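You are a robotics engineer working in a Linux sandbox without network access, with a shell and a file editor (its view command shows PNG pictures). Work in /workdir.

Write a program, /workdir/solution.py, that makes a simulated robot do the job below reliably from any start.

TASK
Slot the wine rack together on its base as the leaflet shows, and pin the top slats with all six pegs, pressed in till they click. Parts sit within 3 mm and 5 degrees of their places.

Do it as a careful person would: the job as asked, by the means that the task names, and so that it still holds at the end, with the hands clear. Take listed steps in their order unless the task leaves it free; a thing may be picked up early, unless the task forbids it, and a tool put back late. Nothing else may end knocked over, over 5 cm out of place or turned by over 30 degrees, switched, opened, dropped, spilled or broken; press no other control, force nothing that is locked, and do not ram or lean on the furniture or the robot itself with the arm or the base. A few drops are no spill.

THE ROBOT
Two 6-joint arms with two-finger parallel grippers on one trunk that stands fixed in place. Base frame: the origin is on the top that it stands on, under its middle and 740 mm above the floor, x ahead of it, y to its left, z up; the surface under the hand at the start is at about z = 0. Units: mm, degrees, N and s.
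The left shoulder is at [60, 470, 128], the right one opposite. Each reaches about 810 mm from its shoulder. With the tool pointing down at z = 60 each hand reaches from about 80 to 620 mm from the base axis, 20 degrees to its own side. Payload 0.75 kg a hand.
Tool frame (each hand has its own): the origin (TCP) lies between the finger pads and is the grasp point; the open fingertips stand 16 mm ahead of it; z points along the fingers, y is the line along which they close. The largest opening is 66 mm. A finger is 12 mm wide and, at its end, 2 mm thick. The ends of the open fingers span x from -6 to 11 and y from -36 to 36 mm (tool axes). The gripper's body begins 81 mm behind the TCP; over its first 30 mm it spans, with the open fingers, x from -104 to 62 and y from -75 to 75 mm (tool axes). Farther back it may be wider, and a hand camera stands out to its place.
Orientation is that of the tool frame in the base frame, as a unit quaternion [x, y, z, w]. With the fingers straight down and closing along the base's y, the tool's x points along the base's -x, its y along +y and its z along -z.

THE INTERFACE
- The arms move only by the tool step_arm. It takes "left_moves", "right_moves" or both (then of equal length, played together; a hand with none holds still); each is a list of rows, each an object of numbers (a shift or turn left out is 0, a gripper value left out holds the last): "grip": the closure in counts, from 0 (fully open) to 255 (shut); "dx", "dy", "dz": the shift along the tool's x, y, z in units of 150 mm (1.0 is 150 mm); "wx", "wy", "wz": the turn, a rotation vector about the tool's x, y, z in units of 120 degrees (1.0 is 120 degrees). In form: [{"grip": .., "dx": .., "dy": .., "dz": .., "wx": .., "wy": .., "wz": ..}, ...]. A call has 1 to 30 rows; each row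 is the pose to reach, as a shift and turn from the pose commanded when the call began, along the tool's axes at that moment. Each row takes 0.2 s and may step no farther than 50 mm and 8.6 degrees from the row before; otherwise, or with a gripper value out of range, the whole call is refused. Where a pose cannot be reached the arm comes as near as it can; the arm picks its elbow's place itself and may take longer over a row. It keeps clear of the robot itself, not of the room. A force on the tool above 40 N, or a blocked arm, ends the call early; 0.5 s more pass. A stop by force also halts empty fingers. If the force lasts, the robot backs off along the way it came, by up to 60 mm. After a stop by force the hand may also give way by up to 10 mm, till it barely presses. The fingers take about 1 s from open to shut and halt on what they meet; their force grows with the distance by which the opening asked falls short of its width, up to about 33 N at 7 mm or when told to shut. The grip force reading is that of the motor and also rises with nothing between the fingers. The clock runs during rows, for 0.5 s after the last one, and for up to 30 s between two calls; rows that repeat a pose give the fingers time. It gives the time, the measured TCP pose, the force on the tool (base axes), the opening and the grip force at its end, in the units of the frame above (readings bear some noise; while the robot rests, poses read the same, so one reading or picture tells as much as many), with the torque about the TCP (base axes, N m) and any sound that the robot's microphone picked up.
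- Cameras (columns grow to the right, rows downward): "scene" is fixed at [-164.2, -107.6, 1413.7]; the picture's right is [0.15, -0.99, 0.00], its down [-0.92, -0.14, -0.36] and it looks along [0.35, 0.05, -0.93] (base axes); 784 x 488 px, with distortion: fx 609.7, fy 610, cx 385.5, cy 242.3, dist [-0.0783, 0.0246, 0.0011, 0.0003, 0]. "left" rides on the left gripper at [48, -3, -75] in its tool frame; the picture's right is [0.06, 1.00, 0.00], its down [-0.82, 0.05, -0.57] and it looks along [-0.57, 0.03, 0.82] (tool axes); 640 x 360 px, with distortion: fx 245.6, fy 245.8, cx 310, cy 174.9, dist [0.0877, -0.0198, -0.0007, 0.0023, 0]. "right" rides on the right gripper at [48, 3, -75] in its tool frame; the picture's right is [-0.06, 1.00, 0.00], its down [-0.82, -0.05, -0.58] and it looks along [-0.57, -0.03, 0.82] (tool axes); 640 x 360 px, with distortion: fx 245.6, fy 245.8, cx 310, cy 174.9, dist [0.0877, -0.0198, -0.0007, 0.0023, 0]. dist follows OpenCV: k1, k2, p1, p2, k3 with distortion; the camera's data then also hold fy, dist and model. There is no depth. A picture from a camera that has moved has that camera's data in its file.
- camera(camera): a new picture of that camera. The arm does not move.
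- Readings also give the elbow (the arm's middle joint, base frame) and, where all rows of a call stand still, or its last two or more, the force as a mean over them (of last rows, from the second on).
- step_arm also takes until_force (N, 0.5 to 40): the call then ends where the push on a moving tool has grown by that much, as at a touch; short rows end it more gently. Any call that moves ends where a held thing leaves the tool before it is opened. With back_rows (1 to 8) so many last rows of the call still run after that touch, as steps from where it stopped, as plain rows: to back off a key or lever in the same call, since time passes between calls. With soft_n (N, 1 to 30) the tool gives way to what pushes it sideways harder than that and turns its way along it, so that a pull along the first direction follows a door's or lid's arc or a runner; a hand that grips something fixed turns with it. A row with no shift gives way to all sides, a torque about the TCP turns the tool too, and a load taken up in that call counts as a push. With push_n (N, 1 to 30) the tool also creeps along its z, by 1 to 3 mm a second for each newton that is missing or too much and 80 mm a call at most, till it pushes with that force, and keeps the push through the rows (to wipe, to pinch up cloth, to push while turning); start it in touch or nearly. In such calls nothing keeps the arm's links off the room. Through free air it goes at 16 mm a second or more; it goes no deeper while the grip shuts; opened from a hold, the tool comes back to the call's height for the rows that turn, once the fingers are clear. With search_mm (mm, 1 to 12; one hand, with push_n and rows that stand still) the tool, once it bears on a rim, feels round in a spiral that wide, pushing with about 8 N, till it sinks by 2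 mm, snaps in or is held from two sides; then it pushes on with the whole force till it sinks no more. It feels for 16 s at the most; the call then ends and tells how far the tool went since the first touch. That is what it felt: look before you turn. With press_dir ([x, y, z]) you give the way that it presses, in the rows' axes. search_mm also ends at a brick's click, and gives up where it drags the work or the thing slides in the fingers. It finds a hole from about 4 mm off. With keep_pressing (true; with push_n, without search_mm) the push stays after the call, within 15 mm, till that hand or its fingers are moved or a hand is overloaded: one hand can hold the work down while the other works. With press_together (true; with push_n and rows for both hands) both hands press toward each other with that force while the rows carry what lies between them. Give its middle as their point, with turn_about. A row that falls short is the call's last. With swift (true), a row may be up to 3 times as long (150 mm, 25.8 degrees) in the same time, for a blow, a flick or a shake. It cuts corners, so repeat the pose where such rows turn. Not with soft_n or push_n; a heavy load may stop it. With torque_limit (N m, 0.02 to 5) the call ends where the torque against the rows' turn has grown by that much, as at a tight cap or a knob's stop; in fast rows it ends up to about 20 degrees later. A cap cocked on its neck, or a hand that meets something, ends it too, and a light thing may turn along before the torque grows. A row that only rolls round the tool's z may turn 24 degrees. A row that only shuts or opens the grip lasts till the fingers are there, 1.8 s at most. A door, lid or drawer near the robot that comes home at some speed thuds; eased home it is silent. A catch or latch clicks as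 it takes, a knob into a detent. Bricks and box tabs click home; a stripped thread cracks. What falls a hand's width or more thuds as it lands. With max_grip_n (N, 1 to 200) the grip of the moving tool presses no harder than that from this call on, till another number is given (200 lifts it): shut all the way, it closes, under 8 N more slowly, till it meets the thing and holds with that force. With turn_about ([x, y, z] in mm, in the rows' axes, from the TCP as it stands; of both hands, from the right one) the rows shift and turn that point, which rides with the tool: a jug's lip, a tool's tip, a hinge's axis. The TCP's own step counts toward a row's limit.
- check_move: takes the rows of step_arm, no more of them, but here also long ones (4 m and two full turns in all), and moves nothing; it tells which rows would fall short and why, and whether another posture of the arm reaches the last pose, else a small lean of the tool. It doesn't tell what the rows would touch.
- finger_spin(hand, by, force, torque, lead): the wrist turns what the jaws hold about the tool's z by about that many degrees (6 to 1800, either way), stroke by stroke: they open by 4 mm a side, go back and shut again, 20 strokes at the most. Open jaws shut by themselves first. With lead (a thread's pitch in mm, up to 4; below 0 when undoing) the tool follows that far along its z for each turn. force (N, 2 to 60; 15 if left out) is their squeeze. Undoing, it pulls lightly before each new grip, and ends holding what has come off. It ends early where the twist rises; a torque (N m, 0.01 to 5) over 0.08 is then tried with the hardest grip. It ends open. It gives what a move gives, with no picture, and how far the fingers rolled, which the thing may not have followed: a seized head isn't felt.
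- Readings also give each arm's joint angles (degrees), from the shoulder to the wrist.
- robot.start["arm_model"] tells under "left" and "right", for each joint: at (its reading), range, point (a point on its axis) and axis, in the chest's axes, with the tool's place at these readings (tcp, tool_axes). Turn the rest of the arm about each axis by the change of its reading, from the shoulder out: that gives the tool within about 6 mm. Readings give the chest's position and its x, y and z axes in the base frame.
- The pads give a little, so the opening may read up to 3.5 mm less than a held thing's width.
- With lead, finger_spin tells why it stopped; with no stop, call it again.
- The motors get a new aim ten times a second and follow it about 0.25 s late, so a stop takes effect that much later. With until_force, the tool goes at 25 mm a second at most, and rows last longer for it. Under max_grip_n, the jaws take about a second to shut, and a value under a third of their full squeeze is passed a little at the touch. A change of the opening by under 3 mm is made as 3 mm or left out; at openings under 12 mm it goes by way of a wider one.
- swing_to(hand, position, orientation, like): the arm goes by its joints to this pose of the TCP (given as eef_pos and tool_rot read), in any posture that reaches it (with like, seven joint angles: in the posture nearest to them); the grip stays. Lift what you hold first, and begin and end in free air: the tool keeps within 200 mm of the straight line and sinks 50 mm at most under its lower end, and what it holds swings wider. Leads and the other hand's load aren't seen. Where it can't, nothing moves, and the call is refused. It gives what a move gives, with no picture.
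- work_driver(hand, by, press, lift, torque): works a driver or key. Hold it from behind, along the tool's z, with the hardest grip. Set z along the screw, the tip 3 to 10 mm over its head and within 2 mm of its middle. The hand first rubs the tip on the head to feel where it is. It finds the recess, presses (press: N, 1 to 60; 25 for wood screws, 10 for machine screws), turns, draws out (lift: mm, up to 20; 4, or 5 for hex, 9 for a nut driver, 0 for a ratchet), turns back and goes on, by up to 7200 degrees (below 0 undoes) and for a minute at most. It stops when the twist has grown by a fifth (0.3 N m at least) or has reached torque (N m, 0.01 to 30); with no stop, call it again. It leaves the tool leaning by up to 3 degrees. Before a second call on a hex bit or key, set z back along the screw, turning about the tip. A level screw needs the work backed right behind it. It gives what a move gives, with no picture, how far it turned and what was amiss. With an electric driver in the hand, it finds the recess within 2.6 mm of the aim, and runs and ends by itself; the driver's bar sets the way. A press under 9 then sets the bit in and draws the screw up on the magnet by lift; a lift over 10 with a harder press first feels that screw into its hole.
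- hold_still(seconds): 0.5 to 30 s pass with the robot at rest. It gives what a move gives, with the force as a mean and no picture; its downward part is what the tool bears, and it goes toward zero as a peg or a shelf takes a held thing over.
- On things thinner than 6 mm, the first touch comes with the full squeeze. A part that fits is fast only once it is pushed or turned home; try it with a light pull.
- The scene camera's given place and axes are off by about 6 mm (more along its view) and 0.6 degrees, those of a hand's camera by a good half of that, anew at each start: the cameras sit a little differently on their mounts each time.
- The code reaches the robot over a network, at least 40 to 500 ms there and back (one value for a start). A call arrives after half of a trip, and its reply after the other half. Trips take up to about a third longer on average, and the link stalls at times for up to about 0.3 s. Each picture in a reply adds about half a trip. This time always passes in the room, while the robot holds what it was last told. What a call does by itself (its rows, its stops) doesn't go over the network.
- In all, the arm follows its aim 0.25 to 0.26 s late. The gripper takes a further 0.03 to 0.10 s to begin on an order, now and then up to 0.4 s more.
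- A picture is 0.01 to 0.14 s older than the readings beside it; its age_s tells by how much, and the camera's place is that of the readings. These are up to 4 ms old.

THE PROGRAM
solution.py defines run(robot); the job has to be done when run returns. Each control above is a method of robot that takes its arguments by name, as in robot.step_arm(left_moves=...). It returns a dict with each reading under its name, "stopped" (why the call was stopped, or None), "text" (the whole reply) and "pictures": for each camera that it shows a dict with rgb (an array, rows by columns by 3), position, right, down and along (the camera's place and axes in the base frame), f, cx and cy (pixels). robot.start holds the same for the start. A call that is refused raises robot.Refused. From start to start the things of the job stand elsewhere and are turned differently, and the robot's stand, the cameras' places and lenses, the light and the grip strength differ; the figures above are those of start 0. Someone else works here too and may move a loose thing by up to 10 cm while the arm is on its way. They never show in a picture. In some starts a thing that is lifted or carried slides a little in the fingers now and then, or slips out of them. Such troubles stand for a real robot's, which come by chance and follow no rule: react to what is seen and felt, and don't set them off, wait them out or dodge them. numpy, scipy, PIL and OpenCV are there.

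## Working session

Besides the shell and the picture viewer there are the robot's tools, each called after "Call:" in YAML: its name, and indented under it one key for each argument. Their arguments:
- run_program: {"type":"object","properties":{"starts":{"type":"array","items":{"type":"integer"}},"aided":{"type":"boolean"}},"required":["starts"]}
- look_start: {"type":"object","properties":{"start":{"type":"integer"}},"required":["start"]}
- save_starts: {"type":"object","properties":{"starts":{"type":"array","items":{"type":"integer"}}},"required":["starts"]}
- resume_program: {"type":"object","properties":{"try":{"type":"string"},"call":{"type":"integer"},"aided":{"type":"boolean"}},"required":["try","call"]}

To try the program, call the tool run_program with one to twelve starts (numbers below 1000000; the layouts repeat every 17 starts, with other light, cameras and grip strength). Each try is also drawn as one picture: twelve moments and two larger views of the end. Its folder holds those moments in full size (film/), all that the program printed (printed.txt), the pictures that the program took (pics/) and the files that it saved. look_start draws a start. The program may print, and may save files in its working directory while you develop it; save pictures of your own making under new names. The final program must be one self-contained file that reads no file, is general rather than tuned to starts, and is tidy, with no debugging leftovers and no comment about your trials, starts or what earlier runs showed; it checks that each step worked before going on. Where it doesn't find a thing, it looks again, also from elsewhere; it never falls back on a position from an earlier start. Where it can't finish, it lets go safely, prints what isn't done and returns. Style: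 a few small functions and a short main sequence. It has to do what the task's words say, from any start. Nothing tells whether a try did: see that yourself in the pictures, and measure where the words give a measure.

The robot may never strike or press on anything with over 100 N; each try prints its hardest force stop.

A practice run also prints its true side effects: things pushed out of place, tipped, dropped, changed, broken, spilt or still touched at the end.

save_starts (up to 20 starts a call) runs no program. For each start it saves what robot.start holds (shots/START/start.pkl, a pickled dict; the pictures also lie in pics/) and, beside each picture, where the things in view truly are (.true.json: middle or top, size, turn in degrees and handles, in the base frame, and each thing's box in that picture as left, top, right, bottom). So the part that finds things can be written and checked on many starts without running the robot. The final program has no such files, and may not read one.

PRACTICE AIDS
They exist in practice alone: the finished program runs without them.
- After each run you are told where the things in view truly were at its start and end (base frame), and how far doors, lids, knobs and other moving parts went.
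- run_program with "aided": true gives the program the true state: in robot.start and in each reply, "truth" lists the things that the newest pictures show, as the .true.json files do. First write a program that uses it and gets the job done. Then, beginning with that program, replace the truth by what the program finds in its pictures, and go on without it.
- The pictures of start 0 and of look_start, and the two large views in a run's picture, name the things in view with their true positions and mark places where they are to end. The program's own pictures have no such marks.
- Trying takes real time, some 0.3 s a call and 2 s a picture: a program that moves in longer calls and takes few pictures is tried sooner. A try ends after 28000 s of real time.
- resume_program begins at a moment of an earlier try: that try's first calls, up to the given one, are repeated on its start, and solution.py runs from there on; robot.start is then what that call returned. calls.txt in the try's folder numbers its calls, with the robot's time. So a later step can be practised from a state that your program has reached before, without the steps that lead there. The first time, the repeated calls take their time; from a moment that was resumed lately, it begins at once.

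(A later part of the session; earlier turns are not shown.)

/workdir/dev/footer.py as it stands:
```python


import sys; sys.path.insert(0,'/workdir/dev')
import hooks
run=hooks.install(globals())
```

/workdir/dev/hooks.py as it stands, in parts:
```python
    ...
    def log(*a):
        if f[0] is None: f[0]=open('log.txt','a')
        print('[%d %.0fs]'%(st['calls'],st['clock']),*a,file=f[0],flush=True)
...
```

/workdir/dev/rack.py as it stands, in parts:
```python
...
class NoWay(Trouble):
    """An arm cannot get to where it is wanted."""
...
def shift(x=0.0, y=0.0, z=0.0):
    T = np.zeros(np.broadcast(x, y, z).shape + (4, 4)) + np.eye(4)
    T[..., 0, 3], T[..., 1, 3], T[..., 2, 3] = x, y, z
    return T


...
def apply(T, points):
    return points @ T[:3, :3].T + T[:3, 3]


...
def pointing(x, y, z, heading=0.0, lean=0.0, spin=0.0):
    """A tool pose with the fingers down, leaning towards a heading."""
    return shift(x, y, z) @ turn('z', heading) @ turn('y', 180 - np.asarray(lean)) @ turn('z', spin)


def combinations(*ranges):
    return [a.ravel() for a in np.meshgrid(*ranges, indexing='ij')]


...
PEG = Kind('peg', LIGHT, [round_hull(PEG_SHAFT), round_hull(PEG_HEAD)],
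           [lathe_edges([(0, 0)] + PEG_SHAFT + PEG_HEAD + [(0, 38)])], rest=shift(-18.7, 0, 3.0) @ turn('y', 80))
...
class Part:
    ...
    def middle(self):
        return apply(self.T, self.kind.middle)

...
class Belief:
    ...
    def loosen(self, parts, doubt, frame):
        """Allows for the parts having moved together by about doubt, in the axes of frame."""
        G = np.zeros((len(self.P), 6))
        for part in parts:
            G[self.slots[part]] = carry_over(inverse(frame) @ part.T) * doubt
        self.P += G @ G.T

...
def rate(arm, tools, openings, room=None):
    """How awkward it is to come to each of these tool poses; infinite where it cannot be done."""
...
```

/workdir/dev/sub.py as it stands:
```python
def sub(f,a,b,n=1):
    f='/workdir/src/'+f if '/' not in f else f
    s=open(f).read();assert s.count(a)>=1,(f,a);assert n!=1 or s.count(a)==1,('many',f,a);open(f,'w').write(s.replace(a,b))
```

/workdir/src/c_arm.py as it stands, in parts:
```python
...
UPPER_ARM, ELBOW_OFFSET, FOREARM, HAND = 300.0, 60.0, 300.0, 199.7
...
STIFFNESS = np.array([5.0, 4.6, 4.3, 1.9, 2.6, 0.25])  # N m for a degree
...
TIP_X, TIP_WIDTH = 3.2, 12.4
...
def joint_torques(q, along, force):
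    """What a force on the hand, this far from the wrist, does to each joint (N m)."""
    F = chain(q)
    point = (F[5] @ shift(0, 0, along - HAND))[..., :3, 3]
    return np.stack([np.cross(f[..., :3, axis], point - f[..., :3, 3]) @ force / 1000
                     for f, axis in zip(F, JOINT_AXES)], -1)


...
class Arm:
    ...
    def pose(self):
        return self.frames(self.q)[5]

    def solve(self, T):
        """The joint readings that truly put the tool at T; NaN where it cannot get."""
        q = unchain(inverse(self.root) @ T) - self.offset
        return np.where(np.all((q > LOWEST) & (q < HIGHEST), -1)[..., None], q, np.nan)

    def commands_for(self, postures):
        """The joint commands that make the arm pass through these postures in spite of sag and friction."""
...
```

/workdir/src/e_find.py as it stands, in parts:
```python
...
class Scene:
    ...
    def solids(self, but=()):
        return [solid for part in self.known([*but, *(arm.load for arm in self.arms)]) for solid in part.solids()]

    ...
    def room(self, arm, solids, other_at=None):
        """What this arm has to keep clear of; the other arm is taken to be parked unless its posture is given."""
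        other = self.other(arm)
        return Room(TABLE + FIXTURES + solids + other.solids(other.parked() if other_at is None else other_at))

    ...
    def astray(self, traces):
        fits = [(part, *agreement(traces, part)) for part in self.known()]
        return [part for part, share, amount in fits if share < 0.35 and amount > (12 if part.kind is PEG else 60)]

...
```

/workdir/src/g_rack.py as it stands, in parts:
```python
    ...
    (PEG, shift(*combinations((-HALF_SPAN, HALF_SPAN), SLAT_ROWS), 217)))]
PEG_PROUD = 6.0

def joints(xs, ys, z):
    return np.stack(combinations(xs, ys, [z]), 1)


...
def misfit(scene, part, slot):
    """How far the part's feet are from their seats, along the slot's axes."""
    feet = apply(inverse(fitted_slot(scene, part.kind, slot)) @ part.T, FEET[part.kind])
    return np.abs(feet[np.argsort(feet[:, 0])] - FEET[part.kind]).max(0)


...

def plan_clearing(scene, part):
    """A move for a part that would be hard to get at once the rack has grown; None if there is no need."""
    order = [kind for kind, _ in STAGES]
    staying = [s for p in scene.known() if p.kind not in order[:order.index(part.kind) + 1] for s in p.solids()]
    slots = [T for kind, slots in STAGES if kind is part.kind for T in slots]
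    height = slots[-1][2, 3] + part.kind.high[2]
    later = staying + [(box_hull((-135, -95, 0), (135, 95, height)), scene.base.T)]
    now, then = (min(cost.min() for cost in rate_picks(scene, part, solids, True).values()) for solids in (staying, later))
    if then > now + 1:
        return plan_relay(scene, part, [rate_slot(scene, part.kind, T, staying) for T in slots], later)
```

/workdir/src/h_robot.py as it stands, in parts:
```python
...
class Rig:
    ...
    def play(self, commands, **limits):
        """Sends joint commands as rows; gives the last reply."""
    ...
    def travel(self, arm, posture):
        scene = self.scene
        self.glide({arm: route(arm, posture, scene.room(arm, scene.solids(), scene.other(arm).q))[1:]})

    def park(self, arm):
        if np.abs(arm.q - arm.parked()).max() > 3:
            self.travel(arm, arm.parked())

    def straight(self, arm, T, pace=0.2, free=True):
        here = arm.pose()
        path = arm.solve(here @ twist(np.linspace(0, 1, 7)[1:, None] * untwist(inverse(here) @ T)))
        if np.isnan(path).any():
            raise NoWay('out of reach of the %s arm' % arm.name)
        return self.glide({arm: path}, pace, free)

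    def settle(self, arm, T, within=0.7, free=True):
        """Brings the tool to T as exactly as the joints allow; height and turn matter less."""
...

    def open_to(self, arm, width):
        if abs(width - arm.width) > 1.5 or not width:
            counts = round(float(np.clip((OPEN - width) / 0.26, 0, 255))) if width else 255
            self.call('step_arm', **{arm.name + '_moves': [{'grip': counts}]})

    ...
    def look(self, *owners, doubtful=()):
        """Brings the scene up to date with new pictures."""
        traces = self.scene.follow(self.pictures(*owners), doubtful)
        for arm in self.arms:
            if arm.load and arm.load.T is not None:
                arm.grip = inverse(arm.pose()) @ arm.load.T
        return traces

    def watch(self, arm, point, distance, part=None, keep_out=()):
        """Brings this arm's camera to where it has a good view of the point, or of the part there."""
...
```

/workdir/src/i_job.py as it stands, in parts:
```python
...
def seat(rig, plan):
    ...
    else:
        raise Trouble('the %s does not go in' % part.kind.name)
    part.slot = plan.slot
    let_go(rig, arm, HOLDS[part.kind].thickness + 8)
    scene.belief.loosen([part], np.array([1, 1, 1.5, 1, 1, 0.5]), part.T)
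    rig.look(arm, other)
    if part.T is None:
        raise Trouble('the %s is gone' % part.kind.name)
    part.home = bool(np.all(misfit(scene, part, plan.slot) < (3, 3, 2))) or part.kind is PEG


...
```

```bash
cd /workdir; grep -v "grip\|travel\|watch" runs/013_start1/log.txt | awk '/CARRY/||/look/||/chase/||/CONTACT/||/PRINT/||/find/' | cut -c1-260 | tail -100
```

```text
[106 241s]   straight l d [-0.5  0.5 -6.1] err [-0.1 -0.8  1. ] [ 0.  -0.1 -0.1] F [ 0.9 -2.   6.9] CONTACT
[109 245s]   look l:0.75 | p19 [-0.  -2.8  0. ] 0.73/57
[109 245s] CARRY left r6 [427.  410.7  28. ] -> [310.1 144.1  48. ] slot cost 2.3 lean 0/0 at [-3.2 -0.  39. ] cpu 31
[112 250s]   look l:0.92 s:0.84 | 
[113 253s]   straight l d [  0.5  -0.  -48.7] err [1.2 1.1 1.3] [-0.1 -0.1  0.2] F [ 1.4 -0.4  1.8] CONTACT
[114 255s]   straight l d [-1.2 -1.1 -1.8] err [-0.1  0.4 -0.4] [ 0.  -0.2  0.1] F [1.4 0.2 1.6] CONTACT
[120 267s]   look l:0.78 r:0.83 | n5 [ 0.  0. -0.] 0.47/25 ; r6 [ 1.1  0.5 -0.1] 0.85/288 ; inhand [ 1.   1.  -0.7 -0.2  0.1 -0.1] ; feet [ 0.4  0.1 30.3  0.4  0.1 31. ]
[123 270s]   look l:0.85 r:0.84 | r6 [-0.1 -0.  -0.2] 0.83/290 ; inhand [ 1.   0.9 -0.5 -0.2  0.1 -0.1] ; feet [ 0.2 -1.1 16.2  0.2 -0.9 16. ]
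[125 274s]   straight l d [ -0.2  -0.3 -14.1] err [0.  0.3 1.3] [-0.2 -0.  -0.1] F [-0.2  0.  10. ] CONTACT
[127 274s]   look l:0.81 r:0.86 | r6 [ 0.  -0.2  0.3] 0.81/254 ; p16 [-0.1 -0.1 -0. ] 0.43/42 ; inhand [ 0.8  0.9 -0.8 -0.6  0.1 -0.1] ; feet [ 0.  -0.5  0.   0.  -0.2  0.2]
[131 280s]   look l:0.75 r:0.85 | r6 [ 0.1 -0.4  2.3] 0.79/335 ; p16 [-0. -0. -0.] 0.48/55 ; feet [-0.1 -0.3 -0.1 -0.1  0.1 -0. ]
[131 280s] CARRY left r7 [340.8 419.6  28. ] -> [426.1 148.4  47.9] slot cost 2.4 lean 0/0 at [-3.2 -0.  39. ] cpu 32
[136 289s]   look l:0.90 s:0.85 | 
[137 293s]   straight l d [ -1.2  -0.5 -49.3] err [-0.3 -0.4  0.5] [-0.3  0.2 -0.3] F [-0.3 -0.2  1.9] CONTACT
[143 305s]   look l:0.70 r:0.87 | r7 [ 0.9  0.3 -0.1] 0.89/316 ; p14 [-0.3 -0.5  0. ] 0.40/25 ; inhand [ 0.1  0.9  0.3  0.  -0.2  0.1] ; feet [-2.2  0.9 27.4 -2.2  0.7 28.1]
[146 308s]   look l:0.75 r:0.86 | r7 [-0.1  0.  -0. ] 0.82/315 ; inhand [ 0.1  0.8  0.2 -0.1 -0.1  0. ] ; feet [-0.2 -0.4 16.8 -0.2  0.2 16.7]
[152 319s]   straight l d [ -0.   -0.2 -12.9] err [0.1 0.4 1.1] [-0.1  0.2  0.2] F [ 1.1 -0.9 12.5] CONTACT
[154 319s]   look l:0.74 r:0.84 | r7 [ 0.1 -0.1  0.3] 0.75/298 ; inhand [ 0.1  0.8 -0.  -0.5 -0.4 -0.1] ; feet [ 0.  -0.3  0.1  0.  -0.5 -0.2]
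[158 324s]   look l:0.76 r:0.84 | p14 [-0.1 -0.3  0. ] 0.38/25 ; feet [-0.1 -0.1  0.1 -0.1 -0.4  0.1]
[158 324s] CARRY left n5 [149.3 -30.9  38. ] -> [363.8 251.   97.9] slot cost 2.3 lean 10/10 at [-3.2 -0.  59.6] cpu 36
[163 337s]   look l:0.86 s:0.83 | 
[164 341s]   straight l d [  2.   -7.9 -49.5] err [ 1.1 -0.1  0.1] [-0.1 -0.2 -0.1] F [ 0.6 -1.7  1.6] CONTACT
[171 357s]   look l:0.81 r:0.77 | n5 [ 0.4  0.6 -3.5] 0.81/269 ; inhand [ 0.5  0.4  3.7 -0.3 -0.2 -0. ] ; feet [-1.  -2.8 26.6 -1.  -1.8 25.2]
[174 360s]   look l:0.82 r:0.78 | n5 [-0.2 -0.1 -0.1] 0.89/259 ; inhand [ 0.7  0.4  3.7 -0.3 -0.3 -0. ] ; feet [-0.8 -0.8 16.  -0.8 -0.6 16. ]
[176 364s]   straight l d [  0.6   0.3 -14. ] err [ 0.4 -0.   1. ] [-0.  -0.1  0.1] F [-0.7 -0.2 11. ] CONTACT
[178 364s]   look l:0.78 r:0.77 | n5 [0.  0.3 0.1] 0.86/232 ; inhand [ 0.7  0.6  3.7 -0.6 -0.2 -0. ] ; feet [-0.5 -0.5 -0.4 -0.5 -0.5 -0.5]
[182 369s]   look l:0.84 r:0.78 | n5 [-0.2 -0.1  2.1] 0.94/292 ; feet [-0.6 -0.2 -0.3 -0.6 -0.2 -0.2]
[182 369s] CARRY left n2 [238.1 -72.9  38. ] -> [372.4  41.3  97.9] slot cost 2.6 lean 10/10 at [-3.2 -0.  59.6] cpu 37
[188 384s]   look l:0.82 s:0.83 | 
[189 388s]   straight l d [  0.4  -7.  -49.4] err [-0.3  0.1  0.8] [-0.  -0.1 -0. ] F [ 0.4 -0.1  2. ] CONTACT
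[196 404s]   look l:0.77 r:0.78 | n2 [1.7 0.9 0.4] 0.86/255 ; l13 [-0.2  0.1  0. ] 0.46/49 ; inhand [-1.9  0.7  0.2 -0.3  0.1 -0.3] ; feet [-1.5 -1.5 26.5 -1.5 -1.5 27.2]
[199 406s]   look l:0.71 r:0.76 | n2 [-0.  -0.1 -0.1] 0.83/245 ; l13 [-0.1  0.   0. ] 0.44/49 ; inhand [-1.8  0.7  0.3 -0.2 -0.  -0.3] ; feet [ 0.5  0.6 15.2  0.5  0.9 15.4]
[204 416s]   straight l d [ -0.3   0.2 -13.4] err [ 0.6 -0.5  1.6] [-0.1 -0.  -0.1] F [ 0.8 -2.2  9.3] CONTACT
[206 416s]   look l:0.71 r:0.76 | n2 [-0.6 -0.   0. ] 0.85/221 ; l13 [-0.1  0.1  0. ] 0.41/50 ; inhand [-1.1  0.5  0.3 -0.4 -0.1 -0.1] ; feet [-0.2  0.4  0.2 -0.2  0.4  0.1]
[210 421s]   look l:0.79 r:0.70 | n2 [0.  0.5 2.8] 0.59/276 ; l13 [-0.1  0.1  0. ] 0.43/50 ; feet [-0.1  0.4 -0.1 -0.1  0.2 -0.9]
[210 421s] CARRY left r8 [230.8 438.2  28. ] -> [426.2 149.4 147.9] slot cost 4.1 lean 30/30 at [ 2.8  0.  37.4] cpu 41
[216 439s]   look l:0.94 s:0.83 | 
[217 442s]   straight l d [ -0.3 -18.9 -44.7] err [ 0.4 -0.  -0.1] [ 0.  -0.3 -0. ] F [0.  0.4 3.7] CONTACT
[224 459s]   look l:0.76 r:0.81 | r8 [ 1.2 -0.7  0.7] 0.83/282 ; inhand [ 0.2 -1.1 -0.7  0.5 -0.1  0.4] ; feet [-1.8 -0.9 29.5 -1.8 -2.2 29.6]
[227 462s]   look l:0.79 r:0.82 | r8 [-0.3  0.2 -0.3] 0.86/270 ; inhand [-0.1 -0.7 -0.5  0.7 -0.1  0.4] ; feet [-0.2 -0.2 15.9 -0.2  0.7 16.2]
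[230 468s]   straight l d [  0.1  -0.3 -13.6] err [ 0.6 -0.6  1.1] [0.1 0.2 0.2] F [1.8 1.  8.1] CONTACT
[232 468s]   look l:0.80 r:0.81 | r8 [0.  0.3 0.5] 0.86/234 ; inhand [-0.  -0.7 -1.1  0.8 -0.3  0.5] ; feet [-0.3 -0.8  0.2 -0.3 -0.9  0.1]
[236 473s]   look l:0.83 r:0.80 | r8 [ 0.3 -0.3  1.6] 0.89/399 ; feet [-0.3 -0.7  0.3 -0.3 -0.4  0.3]
[236 473s] CARRY left r9 [269.8 424.1  28. ] -> [310.3 144.4 147.9] slot cost 2.6 lean 0/0 at [-3.2 -0.  39. ] cpu 42
[243 492s]   look l:0.85 s:0.82 | 
[244 496s]   straight l d [ -0.8  -0.1 -50.2] err [-0.4 -0.7 -0.3] [-0.1  0.2  0.3] F [0.7 0.2 1.1] CONTACT
[251 514s]   look l:0.71 r:0.81 | r9 [ 0.9 -0.1  0.4] 0.84/303 ; inhand [ 0.6  0.8 -0.7 -0.8 -0.2 -0.3] ; feet [-1.8 -0.9 29.9 -1.8 -0.8 30.1]
[254 516s]   look l:0.71 r:0.82 | r9 [-0.1  0.  -0.1] 0.80/287 ; inhand [ 0.6  0.7 -0.6 -0.7 -0.2 -0.2] ; feet [ 0.1 -0.6 16.1  0.1  0.  16.4]
[256 521s]   straight l d [ -0.4   0.1 -14.5] err [ 0.4 -0.5  1.5] [-0.1 -0.1  0.1] F [ 0.9 -2.  13.1] CONTACT
[258 521s]   look l:0.70 r:0.85 | r9 [-0.   0.1  0. ] 0.82/213 ; inhand [ 0.8  0.6 -0.6 -0.9 -0.2 -0.3] ; feet [-0.4 -0.8  0.3 -0.4 -0.5 -0.2]
[262 526s]   look l:0.77 r:0.84 | r9 [-0.  -0.3  1.7] 0.82/310 ; feet [-0.5 -0.5  0.3 -0.5 -0.3 -0.3]
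[262 526s] CARRY left d3 [332.4 -72.7  38. ] -> [364.  251.4 197.9] slot cost 3.4 lean 10/10 at [-3.2 -0.  59.6] cpu 46
[268 543s]   look l:0.82 s:0.82 | 
[269 547s]   straight l d [ -1.8  -6.  -49.2] err [ 0.5 -0.5 -1.1] [-0.1 -0.1  0.1] F [ 1.6 -1.9  2.6] CONTACT
[277 566s]   look l:0.79 r:0.71 | d3 [ 1.2  1.  -0.2] 0.66/355 ; inhand [-1.7  1.  -2.1 -0.1 -0.5 -0.2] ; feet [-1.1 -2.3 28.9 -1.1 -2.2 28.1]
[280 569s]   look l:0.80 r:0.69 | d3 [-0.1 -0.  -0. ] 0.68/334 ; inhand [-1.5  1.  -2.1  0.  -0.5 -0.1] ; feet [ 0.1  1.1 16.6  0.1  0.4 15.7]
[283 575s]   straight l d [ -0.5   0.  -12.8] err [-0.8  0.8  1.7] [ 0.1 -0.3 -0. ] F [ 3.6 -2.   1.3] CONTACT
[285 575s]   look l:0.78 r:0.69 | d3 [-0.1 -0.1  0. ] 0.69/307 ; inhand [-1.5  0.7 -2.1 -0.5 -0.4 -0. ] ; feet [ 0.4 -0.9  0.5  0.4 -1.  -0. ]
[289 580s]   look l:0.85 r:0.68 | feet [ 0.3 -0.5 -0.2  0.3 -0.5 -0.3]
[289 580s] CARRY right d4 [399.1 -91.8  38. ] -> [372.5  41.4 197.9] slot cost 4.3 lean 50/50 at [-2.1 -0.  56.5] cpu 47
[294 590s]   look r:0.82 s:0.83 | 
[295 593s]   straight r d [  5.9  27.8 -37.4] err [-0.5  0.4  0.4] [-0.1  0.1  0.2] F [-3.  -3.1  2. ] CONTACT
[304 616s]   look r:0.82 l:0.85 | d4 [ 0.2 -0.2  0.6] 0.74/267 ; inhand [-0.7  0.2 -0.3  0.1  0.3 -0.2] ; feet [-0.7  0.  32.2 -0.7 -0.4 31.5]
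[307 619s]   look r:0.80 l:0.82 | d4 [-0.2 -0.2 -0. ] 0.73/291 ; inhand [-1.   0.3 -0.4 -0.1  0.2 -0.5] ; feet [ 0.4  0.8 12.7  0.4  1.  13. ]
[308 622s]   straight r d [  0.3   0.3 -14.3] err [ 0.  -0.4  1.7] [ 0.1  0.  -0.1] F [ 4.6 11.5  2.6] CONTACT
[310 622s]   look r:0.79 l:0.85 | d4 [ 0.1 -0.1 -0.2] 0.76/277 ; inhand [-1.1  0.4 -0.1 -0.4  0.4 -0.7] ; feet [-0.5  0.7  0.2 -0.5  1.  -0.2]
[314 627s]   look r:0.83 l:0.81 | feet [-0.2  0.5  0.2 -0.2  0.6  0.2]
[314 627s] CARRY left s10 [505.6 496.9   6. ] -> [312.1 143.9 238.9] slot cost 2.8 lean 10/10 at [ 0.4  0.  19.4] cpu 51
[320 647s]   look l:0.99 s:0.83 | 
[321 650s]   straight l d [ -1.5   6.8 -47.9] err [0.2 0.4 0.2] [-0.2  0.  -0.4] F [1.2 0.2 2.6] CONTACT
[329 669s]   look l:0.78 r:0.81 | s10 [ 0.6  0.8 -0.3] 0.95/226 ; inhand [ 1.4  0.7 -0.5  0.3 -0.1  0.3] ; feet [-0.8 -2.4 30.7 -0.8 -0.7 29.8]
[332 672s]   look l:0.77 r:0.80 | s10 [-0.1  0.   0. ] 0.92/228 ; inhand [ 1.5  0.6 -0.4  0.2 -0.2  0.2] ; feet [-0.9 -0.3 15.5 -0.9  0.6 15.6]
[334 676s]   straight l d [ -0.1  -0.1 -12.9] err [0.2 0.2 2. ] [-0.2  0.1  0. ] F [ 3.4 -5.3  2.4] CONTACT
[336 676s]   look l:0.72 r:0.76 | s10 [ 0.3  0.  -0. ] 0.91/218 ; inhand [ 1.4  0.9 -0.5  0.2 -0.2  0.3] ; feet [ 0.  -0.4  0.3  0.  -0.6  0.6]
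[340 682s]   look l:0.77 r:0.79 | feet [ 0.2 -0.4  0.2  0.2 -0.3 -0. ]
[340 682s] CARRY left s12 [173.3 274.7   6.1] -> [424.2 148.7 238.9] slot cost 3.2 lean 20/20 at [-8.5 -0.  18.1] cpu 52
[344 690s]   look l:0.82 s:0.82 | 
[345 694s]   straight l d [ -1.4  12.3 -47.7] err [ 1.9 -0.2  0. ] [ 0.1 -0.1 -0. ] F [-0.2 -1.2  2.7] CONTACT
[346 696s]   straight l d [-1.9  0.2 -0.5] err [ 1.1  0.1 -0.9] [-0.  0.  0.] F [ 3.  -4.7  3.7] CONTACT
[353 714s]   look l:0.83 r:0.78 | s12 [0.6 1.  0.6] 0.94/217 ; inhand [-0.2 -0.7 -1.9 -0.3  0.  -0. ] ; feet [ 1.1 -2.  31.6  1.1 -2.7 31.4]
[356 717s]   look l:0.82 r:0.78 | s12 [ 0.1  0.1 -0.3] 0.91/231 ; inhand [-0.3 -0.8 -1.6 -0.1 -0.   0. ] ; feet [ 0.3 -0.5 16.9  0.3  0.3 17. ]
[358 722s]   straight l d [  0.1  -0.  -13.2] err [0.3 0.2 1.5] [ 0.  -0.  -0.1] F [ 6.3 -3.9  3.2] CONTACT
[360 722s]   look l:0.80 r:0.84 | s12 [-0.3  0.1  0. ] 0.96/235 ; inhand [-0.4 -0.5 -1.7  0.   0.   0.1] ; feet [ 0.4 -0.1  0.1  0.4  0.1 -0. ]
[364 727s]   look l:0.83 r:0.87 | feet [ 0.6 -0.1  0.   0.6  0.1 -0.1]
[364 727s] CARRY right s11 [ 339.9 -284.8    6. ] -> [194.6 -51.9   6. ] relay cost 8.7 lean 0/0 at [-3.2 -0.  18. ] cpu 54
[370 741s]   look r:0.95 s:0.82 | 
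[371 745s]   straight r d [  1.1   0.5 -49.3] err [ 0.4 -0.7  0.5] [-0.1  0.3 -0. ] F [1.4 0.7 2.9] CONTACT
[376 756s]   look r:0.89 | s11 [-0.6  0.   0.5] 0.96/97 ; inhand [-0.2  0.4 -0.7  0.5 -0.4 -0.4]
[378 761s]   straight r d [-0.  -0.8 -8. ] err [-0.1  0.1  1.4] [ 0.2 -0.1 -0.2] F [-0.8 -3.3  6.4] CONTACT
[381 764s]   look r:0.81 | 
[381 764s] CARRY left s11 [194.2 -51.4   6. ] -> [368.2 146.6 238.9] slot cost 3.4 lean 20/20 at [-2.5  0.  20.3] cpu 54
[386 777s]   look l:0.79 s:0.84 | s11 [0.8 0.  0. ] 0.97/209
[387 780s]   straight l d [  9.7  -7.  -47.6] err [ 1.1  1.3 -0.9] [-0.2  0.1 -0.3] F [-0.3  3.2  1.3] CONTACT
[388 782s]   straight l d [-1.1 -1.3  0.4] err [0.2 0.1 0. ] [-0.1 -0.1 -0.1] F [ 0.   2.8 -0.5] CONTACT
[396 800s]   look l:0.78 r:0.84 | s11 [ 0.5  1.2 -2.7] 0.94/262 ; inhand [ 2.4  0.5  2.9 -0.2  0.3 -0.1] ; feet [ 3.1 -0.7 26.5  3.1 -0.6 27.1]
[399 803s]   look l:0.78 r:0.81 | s11 [ 0.  -0.2 -0.1] 0.93/237 ; inhand [ 2.3  0.4  3.1 -0.3  0.2 -0.1] ; feet [-0.5  0.9 16.1 -0.5  0.8 17. ]
[401 808s]   straight l d [ -0.4  -0.2 -12.6] err [ 0.6 -0.   1.6] [-0.2 -0.3  0. ] F [ 4.  -4.4  3.9] CONTACT
[403 808s]   look l:0.81 r:0.79 | s11 [-0.   0.4 -0. ] 0.83/207 ; inhand [ 2.6  0.4  3.  -0.3  0.4 -0. ] ; feet [ 0.3 -0.2  0.3  0.3 -0.5 -0.2]
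[407 813s]   look l:0.69 r:0.82 | feet [ 0.3 -0.2 -0.   0.3 -0.4 -0. ]
[407 813s] CARRY left p15 [511.6 287.2   6.3] -> [419.9 253.8 241.9] slot cost 3.5 lean 45/35 at [-9.5 -0.  41. ] cpu 56
```

```bash
cd /workdir; ls runs/013_start3/pics | grep png | tail -6 | tr '\n' ' '; tail -32 runs/013_start3/log.txt | grep "^\[" | cut -c1-200; cat dev/mont.py; python3 dev/mont.py /tmp/p.png 2 $(ls runs/013_start3/pics/*.png | tail -4) 2>&1 | tail -3
```

```text
072_scene.png 084_right.png 089_left.png 090_scene.png 102_left.png 103_right.png import cv2,sys,numpy as np
def mont(files,out,cols=2,scale=1.0):
    ims=[]
    for f in files:
        im=cv2.imread(f)
        if im.shape[1]!=640: im=cv2.resize(im,(640,360),interpolation=cv2.INTER_AREA)
        if scale!=1: im=cv2.resize(im,None,fx=scale,fy=scale,interpolation=cv2.INTER_CUBIC if scale>1 else cv2.INTER_AREA)
        cv2.putText(im,f.split('/')[-1][:-4],(5,im.shape[0]-8),0,0.5,(0,255,255),1)
        ims.append(im)
    while len(ims)%cols: ims.append(ims[0]*0)
    cv2.imwrite(out,np.vstack([np.hstack(ims[i:i+cols]) for i in range(0,len(ims),cols)]))
if __name__=='__main__':
    mont(sys.argv[4:],sys.argv[1],int(sys.argv[2]),float(sys.argv[3]))
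    mont(sys.argv[4:],sys.argv[1],int(sys.argv[2]),float(sys.argv[3]))
                                                   ~~~~~^^^^^^^^^^^^^
ValueError: could not convert string to float: 'runs/013_start3/pics/089_left.png'
```

```bash
cd /workdir; python3 dev/mont.py /tmp/p.png 2 1 runs/013_start3/pics/{089_left,102_left,103_right}.png runs/013_start2/pics/$(ls runs/013_start2/pics | grep right.png | tail -1); grep "^\[7[5-9]\|^\[8" runs/013_start3/log.txt | cut -c1-200
```

```text
[75 131s]   look l:0.80 s:0.82 | 
[76 132s]   straight l d [ 0.6 -2.4  0.1] err [-0.3  0.4 -0.2] [0.2 0.  0. ] F [-5.5  1.  -1.3] 
[77 134s]   straight l d [ -0.3  -6.9 -48.7] err [ 1.3 -0.2  1.4] [-0.2 -0.1 -0.2] F [1.6 0.3 2.6] CONTACT
[78 136s]   straight l d [-1.3  0.2 -1.9] err [ 1.2 -0.5  0.6] [-0.3 -0.1 -0. ] F [ 1.1 -0.4  1.8] CONTACT
[79 137s]   straight l d [-1.2  0.5 -0.6] err [ 0.4 -0.2  0.1] [-0.2 -0.1 -0. ] F [ 2.4 -1.2  0.4] CONTACT
[80 138s]   grip l 0 -> 14.2
[81 139s]   straight l d [ 0.  0. 30.] err [-0.9 -0.2 -1.8] [ 0.1 -0.2  0.3] F [-0.5 -0.9 -4.7] 
[82 143s]   travel l [336.2 -42.1  93.4] err [2.1 0.4 4.1]
[83 145s]   grip r 66.0 -> 66.0
[84 149s]   watch r [ 233.  -104.1  149.9] 
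[86 149s]   chase r6
[86 149s]   look l:0.73 r:0.68 | r6 LOST(0.16/256)
[86 149s] Traceback (most recent call last):
```

View /tmp/p.png

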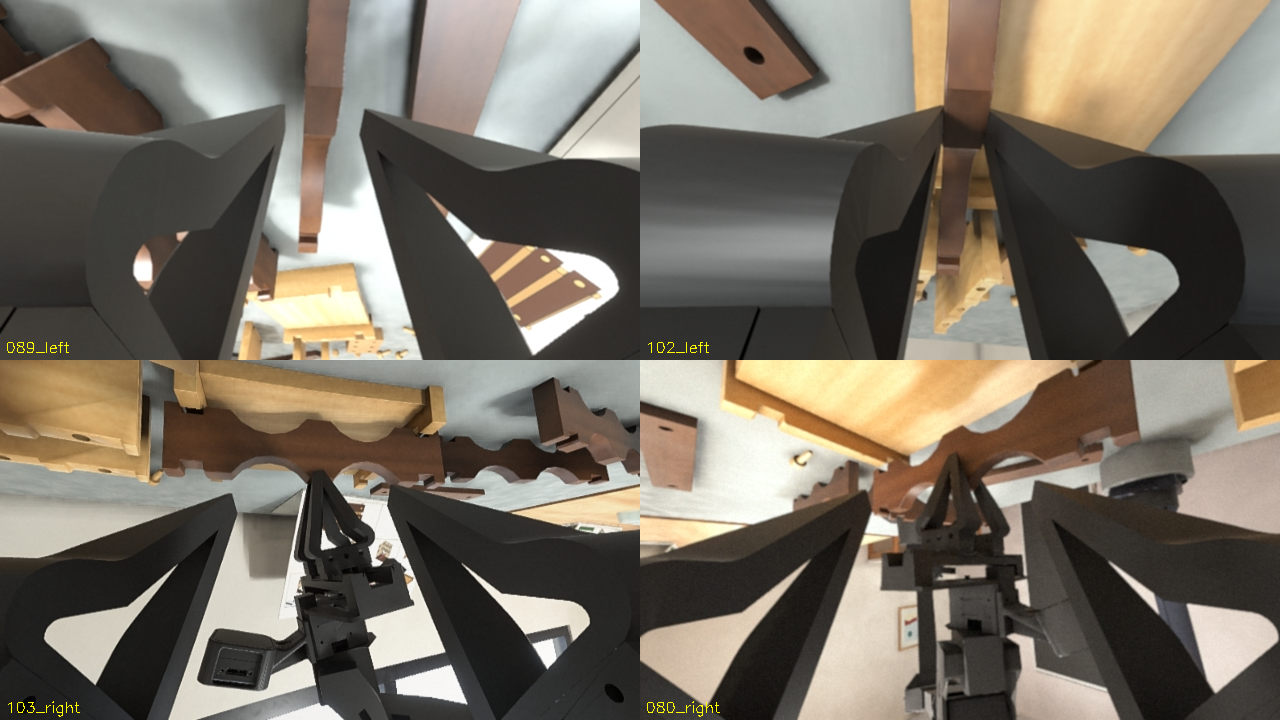

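```bash
cd /workdir/dev; cat > e1.py <<'E'
from sub import sub
sub('g_rack.py','''def plan_clearing(''','''def plan_press(scene, peg):
    """The arm that can best press on this peg's head, and its pose then with the head at the origin."""
    tools = pointing(0, 0, 0, *combinations(np.arange(0, 360, 15.0), np.arange(0, 71, 10.0), (0, 90, 180, 270)))
    corners = joints((TIP_X - TIP_WIDTH / 2, TIP_X + TIP_WIDTH / 2), (-2, 2), 16) @ np.swapaxes(tools[:, :3, :3], 1, 2)
    lowest = corners[..., 2:] < corners[..., 2:].min(1, keepdims=True) + 0.3
    tools[:, :3, 3] = -(corners * lowest).sum(1) / lowest.sum(1)
    heads = shift(*apply(scene.base.T @ peg.slot, PEG_TOP)) @ shift(0, 0, np.array([[0], [12]]))
    costs = np.array([rate(arm, heads @ tools, 0, scene.room(arm, scene.solids([peg]))).max(0) + 8 * (1 + tools[:, 2, 2])
                      for arm in scene.arms])
    if costs.min() == np.inf:
        raise NoWay('a peg cannot be pressed')
    arm, way = np.unravel_index(np.argmin(costs), costs.shape)
    return scene.arms[arm], tools[way]


def plan_clearing(''')
sub('g_rack.py','PEG_PROUD = 6.0','PEG_PROUD, PEG_TOP = 6.0, np.array([0, 0, 38.0])')
sub('h_robot.py','''    def open_to(''','''    def bear_down(self, arm, T, force):
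        """Makes the fingertips, at T, push straight down with this force."""
        q = arm.solve(T)
        rest, strain = arm.commands_for(q[None])[0], joint_torques(q, HAND + 16, [0, 0, -force]) / STIFFNESS
        return self.play({arm: np.linspace(arm.command, rest + strain, 4)[1:]})

    def open_to(''')
sub('i_job.py','''    part.home = bool(np.all(misfit(scene, part, plan.slot) < (3, 3, 2))) or part.kind is PEG
''','''    if part.kind is PEG:
        press(rig, part)
    else:
        part.home = bool(np.all(misfit(scene, part, plan.slot) < (3, 3, 2)))


def press(rig, peg):
    """Pushes a peg that stands in its hole down with the shut fingertips till it clicks."""
    scene = rig.scene
    arm, way = plan_press(scene, peg)
    other = scene.other(arm)

    def tool(height):
        return shift(*apply(peg.T, PEG_TOP) + [0, 0, height]) @ way

    rig.park(other)
    rig.open_to(arm, 0)
    rig.travel(arm, arm.solve(tool(25)))
    rig.watch(other, peg.middle(), 150, peg, arm.solids(arm.solve(tool(-10))))
    rig.look(other)
    rig.settle(arm, tool(4), 1.0)
    rig.straight(arm, tool(-0.5), 0.06, free=False)
    T = arm.pose()
    for force in (5, 10, 15, 20, 25, 30, 35):
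        T[2, 3] = arm.pose()[2, 3] - 1
        reply = rig.bear_down(arm, T, force)
        log('   press', force, arm.pose()[:3, 3] - tool(0)[:3, 3], np.array(reply[arm.name + '_force']))
        if 'click' in reply['text']:
            log(reply['text'], [k for k in reply])
            break
    rig.straight(arm, tool(25))
    scene.belief.loosen([peg], np.array([0.5, 0.5, 5, 1, 1, 0]), peg.T)
    rig.look(other, doubtful=[peg])
    peg.home = True
''')
sub('e_find.py','''        return [part for part, share, amount in fits if share < 0.35 and amount > (12 if part.kind is PEG else 60)]''',
'''        return [part for part, share, amount in fits if (share < 0.22 and amount > 25 if part.kind is PEG else
                                                         share < 0.35 and amount > 60)]''')
E
python3 e1.py; cd ..; echo '{"resume":"/workdir/runs/013_start1/snap/0407.pkl","carries":2}' > dev/cfg.json; python3 build.py; python3 build.py dev/footer.py; python3 -c "import solution"
```

```text
(no output)
```

Call:
resume_program:
  try: "runs/013_start1"
  call: 407
  aided: true

```text
start 1: the program ran to its end; ended at 1035 s after 115 calls; force stops 1, the hardest at 40 N; side effects: rack peg1 is still touched; picture: runs/014_start1/film.png
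truly, at the start (base frame, mm): wine rack base middle [370.0, 142.0, 18.0], turned -88.0 degrees; scalloped rail middle [236.0, 435.0, 28.0], turned -90.0 degrees; scalloped rail middle [275.0, 420.0, 28.0], turned -90.0 degrees; notched side board middle [149.0, -32.0, 38.0], turned -84.0 degrees; notched side board middle [237.0, -75.0, 38.0], turned -79.0 degrees; scalloped rail middle [432.0, 405.0, 28.0], turned 101.0 degrees; scalloped rail middle [346.0, 416.0, 28.0], turned -76.0 degrees; drilled side board middle [331.0, -76.0, 38.0], turned -98.0 degrees; drilled side board middle [398.0, -96.0, 38.0], turned -104.0 degrees; top slat middle [177.0, 273.0, 6.0], turned -84.0 degrees; top slat middle [512.0, 491.0, 6.0], turned 87.0 degrees; top slat middle [336.0, -287.0, 6.0], turned 167.0 degrees; oak peg middle [245.0, 222.0, 6.0], turned -153.0 degrees; oak peg middle [628.0, 50.0, 6.0], turned -124.0 degrees; oak peg middle [507.0, 27.0, 6.0], turned 80.0 degrees; oak peg middle [610.0, 6.0, 6.0], turned -56.0 degrees
truly, at the end (base frame, mm): wine rack base middle [370.0, 142.0, 18.0], turned -88.0 degrees; scalloped rail middle [427.0, 144.0, 148.0], turned -88.0 degrees; scalloped rail middle [311.0, 140.0, 148.0], turned -88.0 degrees; notched side board middle [366.0, 247.0, 98.0], turned 2.0 degrees; notched side board middle [373.0, 37.0, 98.0], turned 2.0 degrees; scalloped rail middle [312.0, 140.0, 48.0], turned 92.0 degrees; scalloped rail middle [428.0, 144.0, 48.0], turned -88.0 degrees; drilled side board middle [365.0, 248.0, 198.0], turned 2.0 degrees; drilled side board middle [373.0, 37.0, 198.0], turned -178.0 degrees; top slat middle [428.0, 152.0, 240.0], turned 94.0 degrees; top slat middle [313.0, 149.0, 239.0], turned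 -88.0 degrees; top slat middle [369.0, 150.0, 239.0], turned -88.0 degrees; oak peg middle [228.0, 100.0, 6.0], turned -53.0 degrees; oak peg middle [268.0, 442.0, 308.0], turned 91.0 degrees; oak peg middle [419.0, 243.0, 251.0], turned 43.0 degrees; oak peg middle [119.0, 140.0, 6.0], turned 127.0 degrees
[473] Trying again: stopped: stopped in row 3 (left hand): the force on the tool passed its limit at 40 N (the readings are from a
[520] Trying again: the peg does not go in
[520] Not done: still holding
calls 522 clock 1034.7 cpu 19
home n2 d3 d4 n5 r6 r7 r8 r9 s10 s11 s12
```

```bash
cd /workdir; cut -c1-300 runs/014_start1/log.txt
```

```text
[409 0s] CARRY left p15 [511.6 287.2   6.3] -> [419.9 253.8 241.9] slot cost 3.5 lean 45/35 at [-9.5 -0.  41. ] cpu 13
[411 835s]   travel r [ 278.9 -440.3  311.8] err [ 2.  -0.  -0.2]
[412 836s]   grip l 28.0 -> 28.3
[413 841s]   travel l [509.1 332.8  60.7] err [ 1.1 -1.1  2.4]
[415 841s]   look l:0.52 s:0.82 | l13 [ 0.5  0.2 -0. ] 0.14/57
[416 844s]   straight l d [  1.4 -26.2 -40.8] err [-0.1 -0.8 -0.4] [ 0.1  0.2 -0. ] F [-0.9 -0.5  2. ] CONTACT
[417 846s]   grip l 0 -> 14.3
[418 848s]   straight l d [ 0.  0. 30.] err [-0.6 -0.2 -2.2] [0.3 0.1 0.1] F [-1.3 -0.6 -2.4] 
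[420 857s]   travel l [416.3 262.6 292.8] err [-0.6  0.3  0.4]
[420 857s]   grip r 66.0 -> 66.1
[421 862s]   watch r [352.4 131.9 316.5] 
[423 862s]   look l:0.84 r:0.87 | p15 [0.4 0.1 0.4] 0.84/34 ; inhand [ 0.6 -1.2 -1.9 -1.5  1.9 -1.1] ; feet [ 1.1  1.2 36.5]
[424 865s]   straight l d [ 0.8 -1.4 -1.3] err [-0.6 -0.7  2.4] [0.3 0.5 0.1] F [ 0.5  0.8 -1.9] 
[426 865s]   look l:0.87 r:0.87 | p15 [-0.1 -0.1 -0.2] 0.86/33 ; inhand [ 0.4 -1.1 -1.7 -1.7  2.3 -1.2] ; feet [-0.8  0.8 37.3]
[427 868s]   straight l d [ 0.7  0.7 -6.1] err [-0.5 -1.2 -0.3] [-0.4  0.1 -0.1] F [ 0.4 -0.6  2.5] 
[428 869s]   straight l d [0.5 1.2 0.3] err [ 1.5  0.8 -0.7] [ 0.5 -0.1 -0.1] F [ 4.1 -1.2  1.3] 
[429 871s]   straight l d [-1.5 -0.8  0.7] err [-1.  -0.5 -0.4] [-0.2 -0.  -0.1] F [-2.1  0.  -3.1] 
[430 872s]   straight l d [1.  0.5 0.4] err [ 0.4  0.9 -0.2] [ 0.2 -0.2 -0.2] F [-2.3  1.7 -1.2] 
[431 874s]   straight l d [-0.4 -0.9  0.2] err [ 0.  -0.6 -0.2] [-0.  -0.1 -0.2] F [-1.2  0.6  0.1] 
[432 877s]   straight l d [ -0.    0.6 -26.3] err [-0.5  0.4  9.5] [ 0.8  0.9 -0. ] F [ 5.7 -1.6  6.8] CONTACT
[434 877s]   look l:0.88 r:0.89 | p15 [-0.6 -0.3  0.7] 0.76/27 ; inhand [ 0.1 -0.6 -2.4 -1.6  4.  -3.9] ; feet [ 0.2  0.9 14.8]
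[435 880s]   straight l d [ 0.  0. 20.] err [-1.6 -0.3  0. ] [-0.3  0.1  0.2] F [-3.6  0.5 -3.3] 
[437 880s]   look l:0.83 r:0.91 | p15 [2.6 3.7 0.2] 0.73/37 ; inhand [ 1.6  0.8 -2.8 11.3 -4.7 -4. ] ; feet [ 1.6  0.8 35. ]
[438 884s]   straight l d [ 3.3  0.7 -0.6] err [ 1.   0.1 -0. ] [ 0.2  0.1 -0. ] F [-4.2  0.4 -2.3] 
[440 884s]   look l:0.87 r:0.91 | p15 [-0.6  0.2  0.2] 0.85/38 ; inhand [ 1.7  1.1 -3.  10.5 -5.3 -3.9] ; feet [ 0.4 -0.4 35.2]
[441 887s]   straight l d [-0.7 -0.3 -4.3] err [-0.  -0.6 -0.2] [-0.2 -0.  -0.3] F [ 6.5 -1.4  2.5] 
[442 890s]   straight l d [  0.    0.6 -26.3] err [-1.  -2.1 18.3] [1.4 2.3 1. ] F [ 2.2  0.5 14.6] CONTACT
[444 890s]   look l:0.89 r:0.87 | p15 [-1.9 -2.3  1.8] 0.57/35 ; inhand [ 2.1  0.4 -3.7  2.3 -0.5 -1.7] ; feet [-3.6  2.2 24.9]
[445 894s]   straight l d [ 0.  0. 20.] err [-0.7  0.4 -0.1] [ 0.1 -0.1  0.2] F [-2.   0.6 -3.3] 
[447 894s]   look l:0.88 r:0.90 | p15 [-0.4 -0.5  3.5] 0.80/39 ; inhand [ 4.  -0.7 -6.1 -1.4  1.2 -4.8] ; feet [-3.4  2.3 48.3]
[448 898s]   straight l d [  0.4   2.5 -11.7] err [-1.  -0.4  1. ] [0.2 0.  0.3] F [ 4.9 -1.6  2.1] 
[450 898s]   look l:0.85 r:0.91 | p15 [-0.4 -0.2 -0.4] 0.73/36 ; inhand [ 3.5 -0.8 -5.8 -2.8  2.2 -5.6] ; feet [-0.2  1.3 35.6]
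[451 900s]   straight l d [ 1.   0.2 -4.4] err [-0.1  0.1  0.3] [ 0.   0.2 -0.1] F [ 4.6 -0.8  2.8] 
[452 904s]   straight l d [  0.1  -0.1 -26.8] err [-0.1 -1.9 10.1] [1.  1.4 0.3] F [ 4.8 -2.5  8.6] CONTACT
[454 904s]   chase s12
[454 904s]   look l:0.55 r:0.42 | d3 [-0.3  0.2  0. ] 0.25/35 ; r9 [-0.4  0.2 -0. ] 0.28/29 ; s10 [-0.4  0.2  0. ] 0.47/116 ; s12 [ 1.4  2.6 18.6] 0.25/134 ; p15 [-0.   4.1  1.1] 0.55/40 ; inhand [  9.2  -0.3  -6.    0.9 -19.   -1.7] ; feet [-3.3 -0.5 13.6]
[455 906s]   grip l 24 -> 24.1
[456 908s]   straight l d [-8.9 19.5 43.4] err [-0.6 -0.2  0.3] [0.1 0.  0.2] F [ 0.5 -0.4 -2.4] 
[458 908s]   chase d3
[458 908s]   chase s12
[458 908s]   chase p15
[458 908s]   look l:0.63 r:0.34 | d3 [-0.1  2.   0.1] 0.19/62 ; s12 [  2.2  -3.7 -16.6] 0.20/206 ; p15 [-1.3 -3.1 -0.6] 0.14/61 ; feet [-6.4  1.1  7.2]
[459 915s]   travel r [ 276.8 -439.3  313.9] err [0.2 0.8 1.8]
[460 916s]   grip l 0 -> 0.0
[462 924s]   travel l [424.1 233.3 300. ] err [-0.3 -0.7 -0.6]
[462 924s]   grip r 66.0 -> 66.1
[463 929s]   watch r [350.3 134.7 308.7] 
[464 929s]   look r:0.71 | d3 [ 0.2 -0.2 -0.2] 0.47/27 ; feet [-6.4  1.3  7.2]
[465 931s]   straight l d [ -0.1   0.9 -21.2] err [1.  0.7 1.3] [-0.1 -0.4 -0.3] F [ 5.7 -4.   3.9] 
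[466 933s]   straight l d [-1.  -0.7 -1.3] err [0.1 0.4 1.1] [-0.  -0.2 -0.1] F [-2.1  1.7  0. ] 
[467 934s]   straight l d [-0.1 -0.4 -5.6] err [ 0.8 -0.1  5. ] [ 0.  -0.9 -0.2] F [ 4.7 -2.6 12.4] CONTACT
[468 936s]    press 5 [-0.   0.4  4.8] [ 5.3 -3.1  8.3]
[469 937s]    press 10 [0.4 0.9 4. ] [-1.5  2.7 10.5]
[470 939s]    press 15 [0.2 0.7 3.8] [-1.   1.3 16.5]
[471 940s]    press 20 [0.2 0.7 3.8] [ 3.8  0.1 23.2]
[472 942s]    press 25 [ 1.5 -0.2  2.8] [ 6.4 -3.4 37.1]
[473 943s] STOP stopped in row 3 (left hand): the force on the tool passed its limit at 40 N (the readings are from after the stop); the commanded pose is now the measured one clock: 943.3
left_eef_pos: [427.2, 220.2, 280.1]
left_tool_rot: [0.266, 0.956, -0.017, 0.124]
left_force: [-2.7, 1.5, 1.1]
left_torque: [-0.04, -0.08, 0.0]
left_width: 0.3
left_finger_force: 0.8
left_joint angles: [35.6, 8.1, 0.0, 70.9, -3.0, 87.0, 4.3]
left_elbow: [142.0, 410.9, 417.1]
right_eef_pos: [363.6, 123.1, 302.6]
right_tool_rot: [-0.412, 0.783, 0.247, 0.395]
right_force: [-2.3, -5.8, -3.
[473 943s] PRINT Trying again: stopped: stopped in row 3 (left hand): the force on the tool passed its limit at 40 N (the readings are from after the stop); the commanded pose is now the measured one
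[473 943s] CARRY left p19 [110.7 246.4   6.3] -> [362.7 252.  241.9] slot cost 4.4 lean 40/40 at [-5.1 -0.  44.1] cpu 17
[474 949s]   travel r [ 274.4 -441.   313.9] err [-2.2 -1.   2. ]
[475 950s]   grip l 28.0 -> 28.0
[477 960s]   travel l [ 65.  267.2  58.1] err [-2.3 -0.1  1.3]
[479 960s]   look l:0.68 s:0.77 | p19 [-0.5  0.9 -0. ] 0.62/69
[480 963s]   straight l d [ 23.6 -10.1 -41.7] err [-1.4  0.7 -0.6] [-0.1 -0.4  0. ] F [-1.  -0.2  2.4] CONTACT
[481 965s]   straight l d [ 1.4 -0.7  0.1] err [-1.1 -0.7 -0.1] [ 0.  -0.2 -0.3] F [0.4 1.3 2. ] CONTACT
[482 966s]   straight l d [1.1 0.7 0.1] err [-0.1 -0.3 -0.3] [ 0.2 -0.4  0.2] F [-3.  -1.3 -1.6] CONTACT
[483 968s]   grip l 0 -> 14.7
[484 970s]   straight l d [ 0.  0. 30.] err [ 0.1  0.5 -1.6] [ 0.4 -0.6 -0.1] F [ 1.8 -0.5 -3.5] 
[486 980s]   travel l [359.3 253.1 288.9] err [ 1.1  2.2 -7.9]
[486 980s]   grip r 66.0 -> 66.1
[487 984s]   watch r [362.8 116.7 306.6] 
[489 984s]   look l:0.68 r:0.69 | d3 [-0.1  0.   0. ] 0.40/29 ; p19 [-0.9 -0.3  0.7] 0.58/67 ; inhand [-0.3 -0.1 -1.3  1.1  1.4  1.8] ; feet [ 1.7 -0.9 28.7]
[490 987s]   straight l d [-1.3 -1.4  6.1] err [ 1.3 -0.1 -1.2] [-0.2 -0.2 -0.1] F [ 1.3  0.2 -2.3] 
[492 987s]   look l:0.71 r:0.70 | p15 [-0.   0.2  0.1] 0.43/37 ; p19 [-0.1  0.1  0.2] 0.65/69 ; inhand [-0.6  0.  -1.3  1.1  1.7  1.7] ; feet [ 0.  -1.3 34.1]
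[493 990s]   straight l d [-1.4  0.1 -3.1] err [ 0.4 -0.9  0.5] [-0.2  0.2 -0.3] F [ 2.2 -4.   1.9] 
[494 991s]   straight l d [-0.4  0.9 -0.5] err [-0.2 -0.4 -1.2] [-0.1  0.2 -0.1] F [ 1.7 -3.6  2.3] 
[495 994s]   straight l d [  0.2   0.4 -25.3] err [ 2.4  2.2 15.9] [ 1.4 -2.2 -1. ] F [ 1.1 -3.  15. ] CONTACT
[497 994s]   look l:0.68 r:0.68 | p19 [-2.5 -0.6  2.5] 0.55/56 ; inhand [-1.5  0.4 -4.1  4.4  4.7  3.4] ; feet [ 1.4 -1.  23.1]
[498 998s]   straight l d [ 0.  0. 20.] err [ 0.   0.4 -1.6] [-0.1  0.1 -0.2] F [-1.4  1.1 -2.9] 
[500 998s]   look l:0.69 r:0.68 | p15 [ 0.1  0.1 -0.1] 0.26/46 ; p19 [0.6 0.3 5.3] 0.64/69 ; inhand [-5.3  1.1 -7.6  5.7  3.7  3.3] ; feet [ 2.1 -1.4 46.8]
[501 1001s]   straight l d [ -1.2  -2.7 -11.7] err [ 1.   0.2 -0.9] [ 0.  -0.   0.1] F [-2.5  2.3 -2.1] 
[503 1001s]   look l:0.70 r:0.68 | p15 [ 0.3 -0.1 -0. ] 0.41/30 ; p19 [-0.1 -0.2 -0.1] 0.66/65 ; inhand [-5.1  1.  -7.6  5.9  3.6  2.9] ; feet [ 0.3 -0.7 34. ]
[504 1004s]   straight l d [-0.7 -0.2 -3. ] err [ 0.8 -1.7 -1.8] [0.1 0.1 0.1] F [ 0.9 -0.1  1.5] 
[505 1005s]   straight l d [-0.8  1.7  1.8] err [ 0.5 -0.1 -0.4] [ 0.1  0.  -0.1] F [ 1.9 -3.7 -0.8] 
[506 1008s]   straight l d [ -0.5   0.1 -26.1] err [ 4.4  1.  11.1] [ 0.2 -1.7 -0.4] F [ 3.1 -1.8 16.1] CONTACT
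[508 1008s]   look l:0.73 r:0.62 | d3 [-0.  -0.1 -0.1] 0.47/38 ; s10 [ 0.1 -0.2  0. ] 0.46/114 ; p19 [-0.1  0.4  0.4] 0.63/25 ; inhand [-9.7  0.4 -4.4  1.3 16.1 -0.3] ; feet [ 1.5 -6.6 15.9]
[509 1011s]   straight l d [ 0.  0. 20.] err [-0.1  0.2 -0.8] [-0.2  0.4 -0. ] F [-0.6 -1.4 -2.1] 
[511 1011s]   look l:0.68 r:0.62 | d3 [-0.5 -0.1  0. ] 0.49/27 ; p15 [-0.5 -0.  -0. ] 0.33/38 ; p19 [6.4 1.2 3.8] 0.38/51 ; inhand [-7.6  0.4 -8.4  0.9 -9.   1.2] ; feet [ 2.2 -9.6 38.8]
[512 1016s]   straight l d [-8.6 -1.6 -1.9] err [ 0.9  0.  -2. ] [-0.6  0.3 -0.1] F [-2.6  4.1 -2.2] 
[514 1016s]   look l:0.67 r:0.64 | d3 [ 0.1 -0.1  0. ] 0.49/48 ; r8 [ 0.  -0.1  0. ] 0.44/59 ; p19 [-0.6 -0.3  0.6] 0.34/50 ; inhand [-7.3  0.3 -9.1  1.1 -9.   0.9] ; feet [ 0.1 -0.3 33.5]
[515 1018s]   straight l d [-0.3  0.1 -2.5] err [ 0.3 -0.4 -1.3] [-0.2  0.2  0.1] F [ 2.8 -3.9  1.8] 
[516 1020s]   straight l d [-0.3  0.4  1.3] err [ 0.2 -0.1 -1.3] [-0.2  0.1  0.1] F [ 2.7 -3.9  0.9] 
[517 1023s]   straight l d [ -0.2   0.1 -25.2] err [1.8 1.4 9.9] [ 1.  -1.2 -0.8] F [ 2.2 -4.7 10. ] CONTACT
[519 1023s]   look l:0.73 r:0.63 | d3 [ 0.1 -0.   0. ] 0.43/34 ; p19 [3.6 0.2 3.7] 0.31/38 ; inhand [ -7.7   1.1 -11.4   4.  -19.9   3. ] ; feet [ 1.6 -3.9 18. ]
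[520 1026s]   straight l d [ 0.  0. 20.] err [ 0.1 -0.2 -2.3] [-0.1  0.2  0.3] F [-2.3  3.9 -2.8] 
[520 1026s] PRINT Trying again: the peg does not go in
[520 1026s] PRINT Not done: still holding
[521 1030s]   travel l [265.1 442.5 310.2] err [ 0.9 -0.3 -0.5]
[522 1035s]   travel r [ 275.3 -443.1  311.3] err [-1.3 -2.8 -0.7]
```

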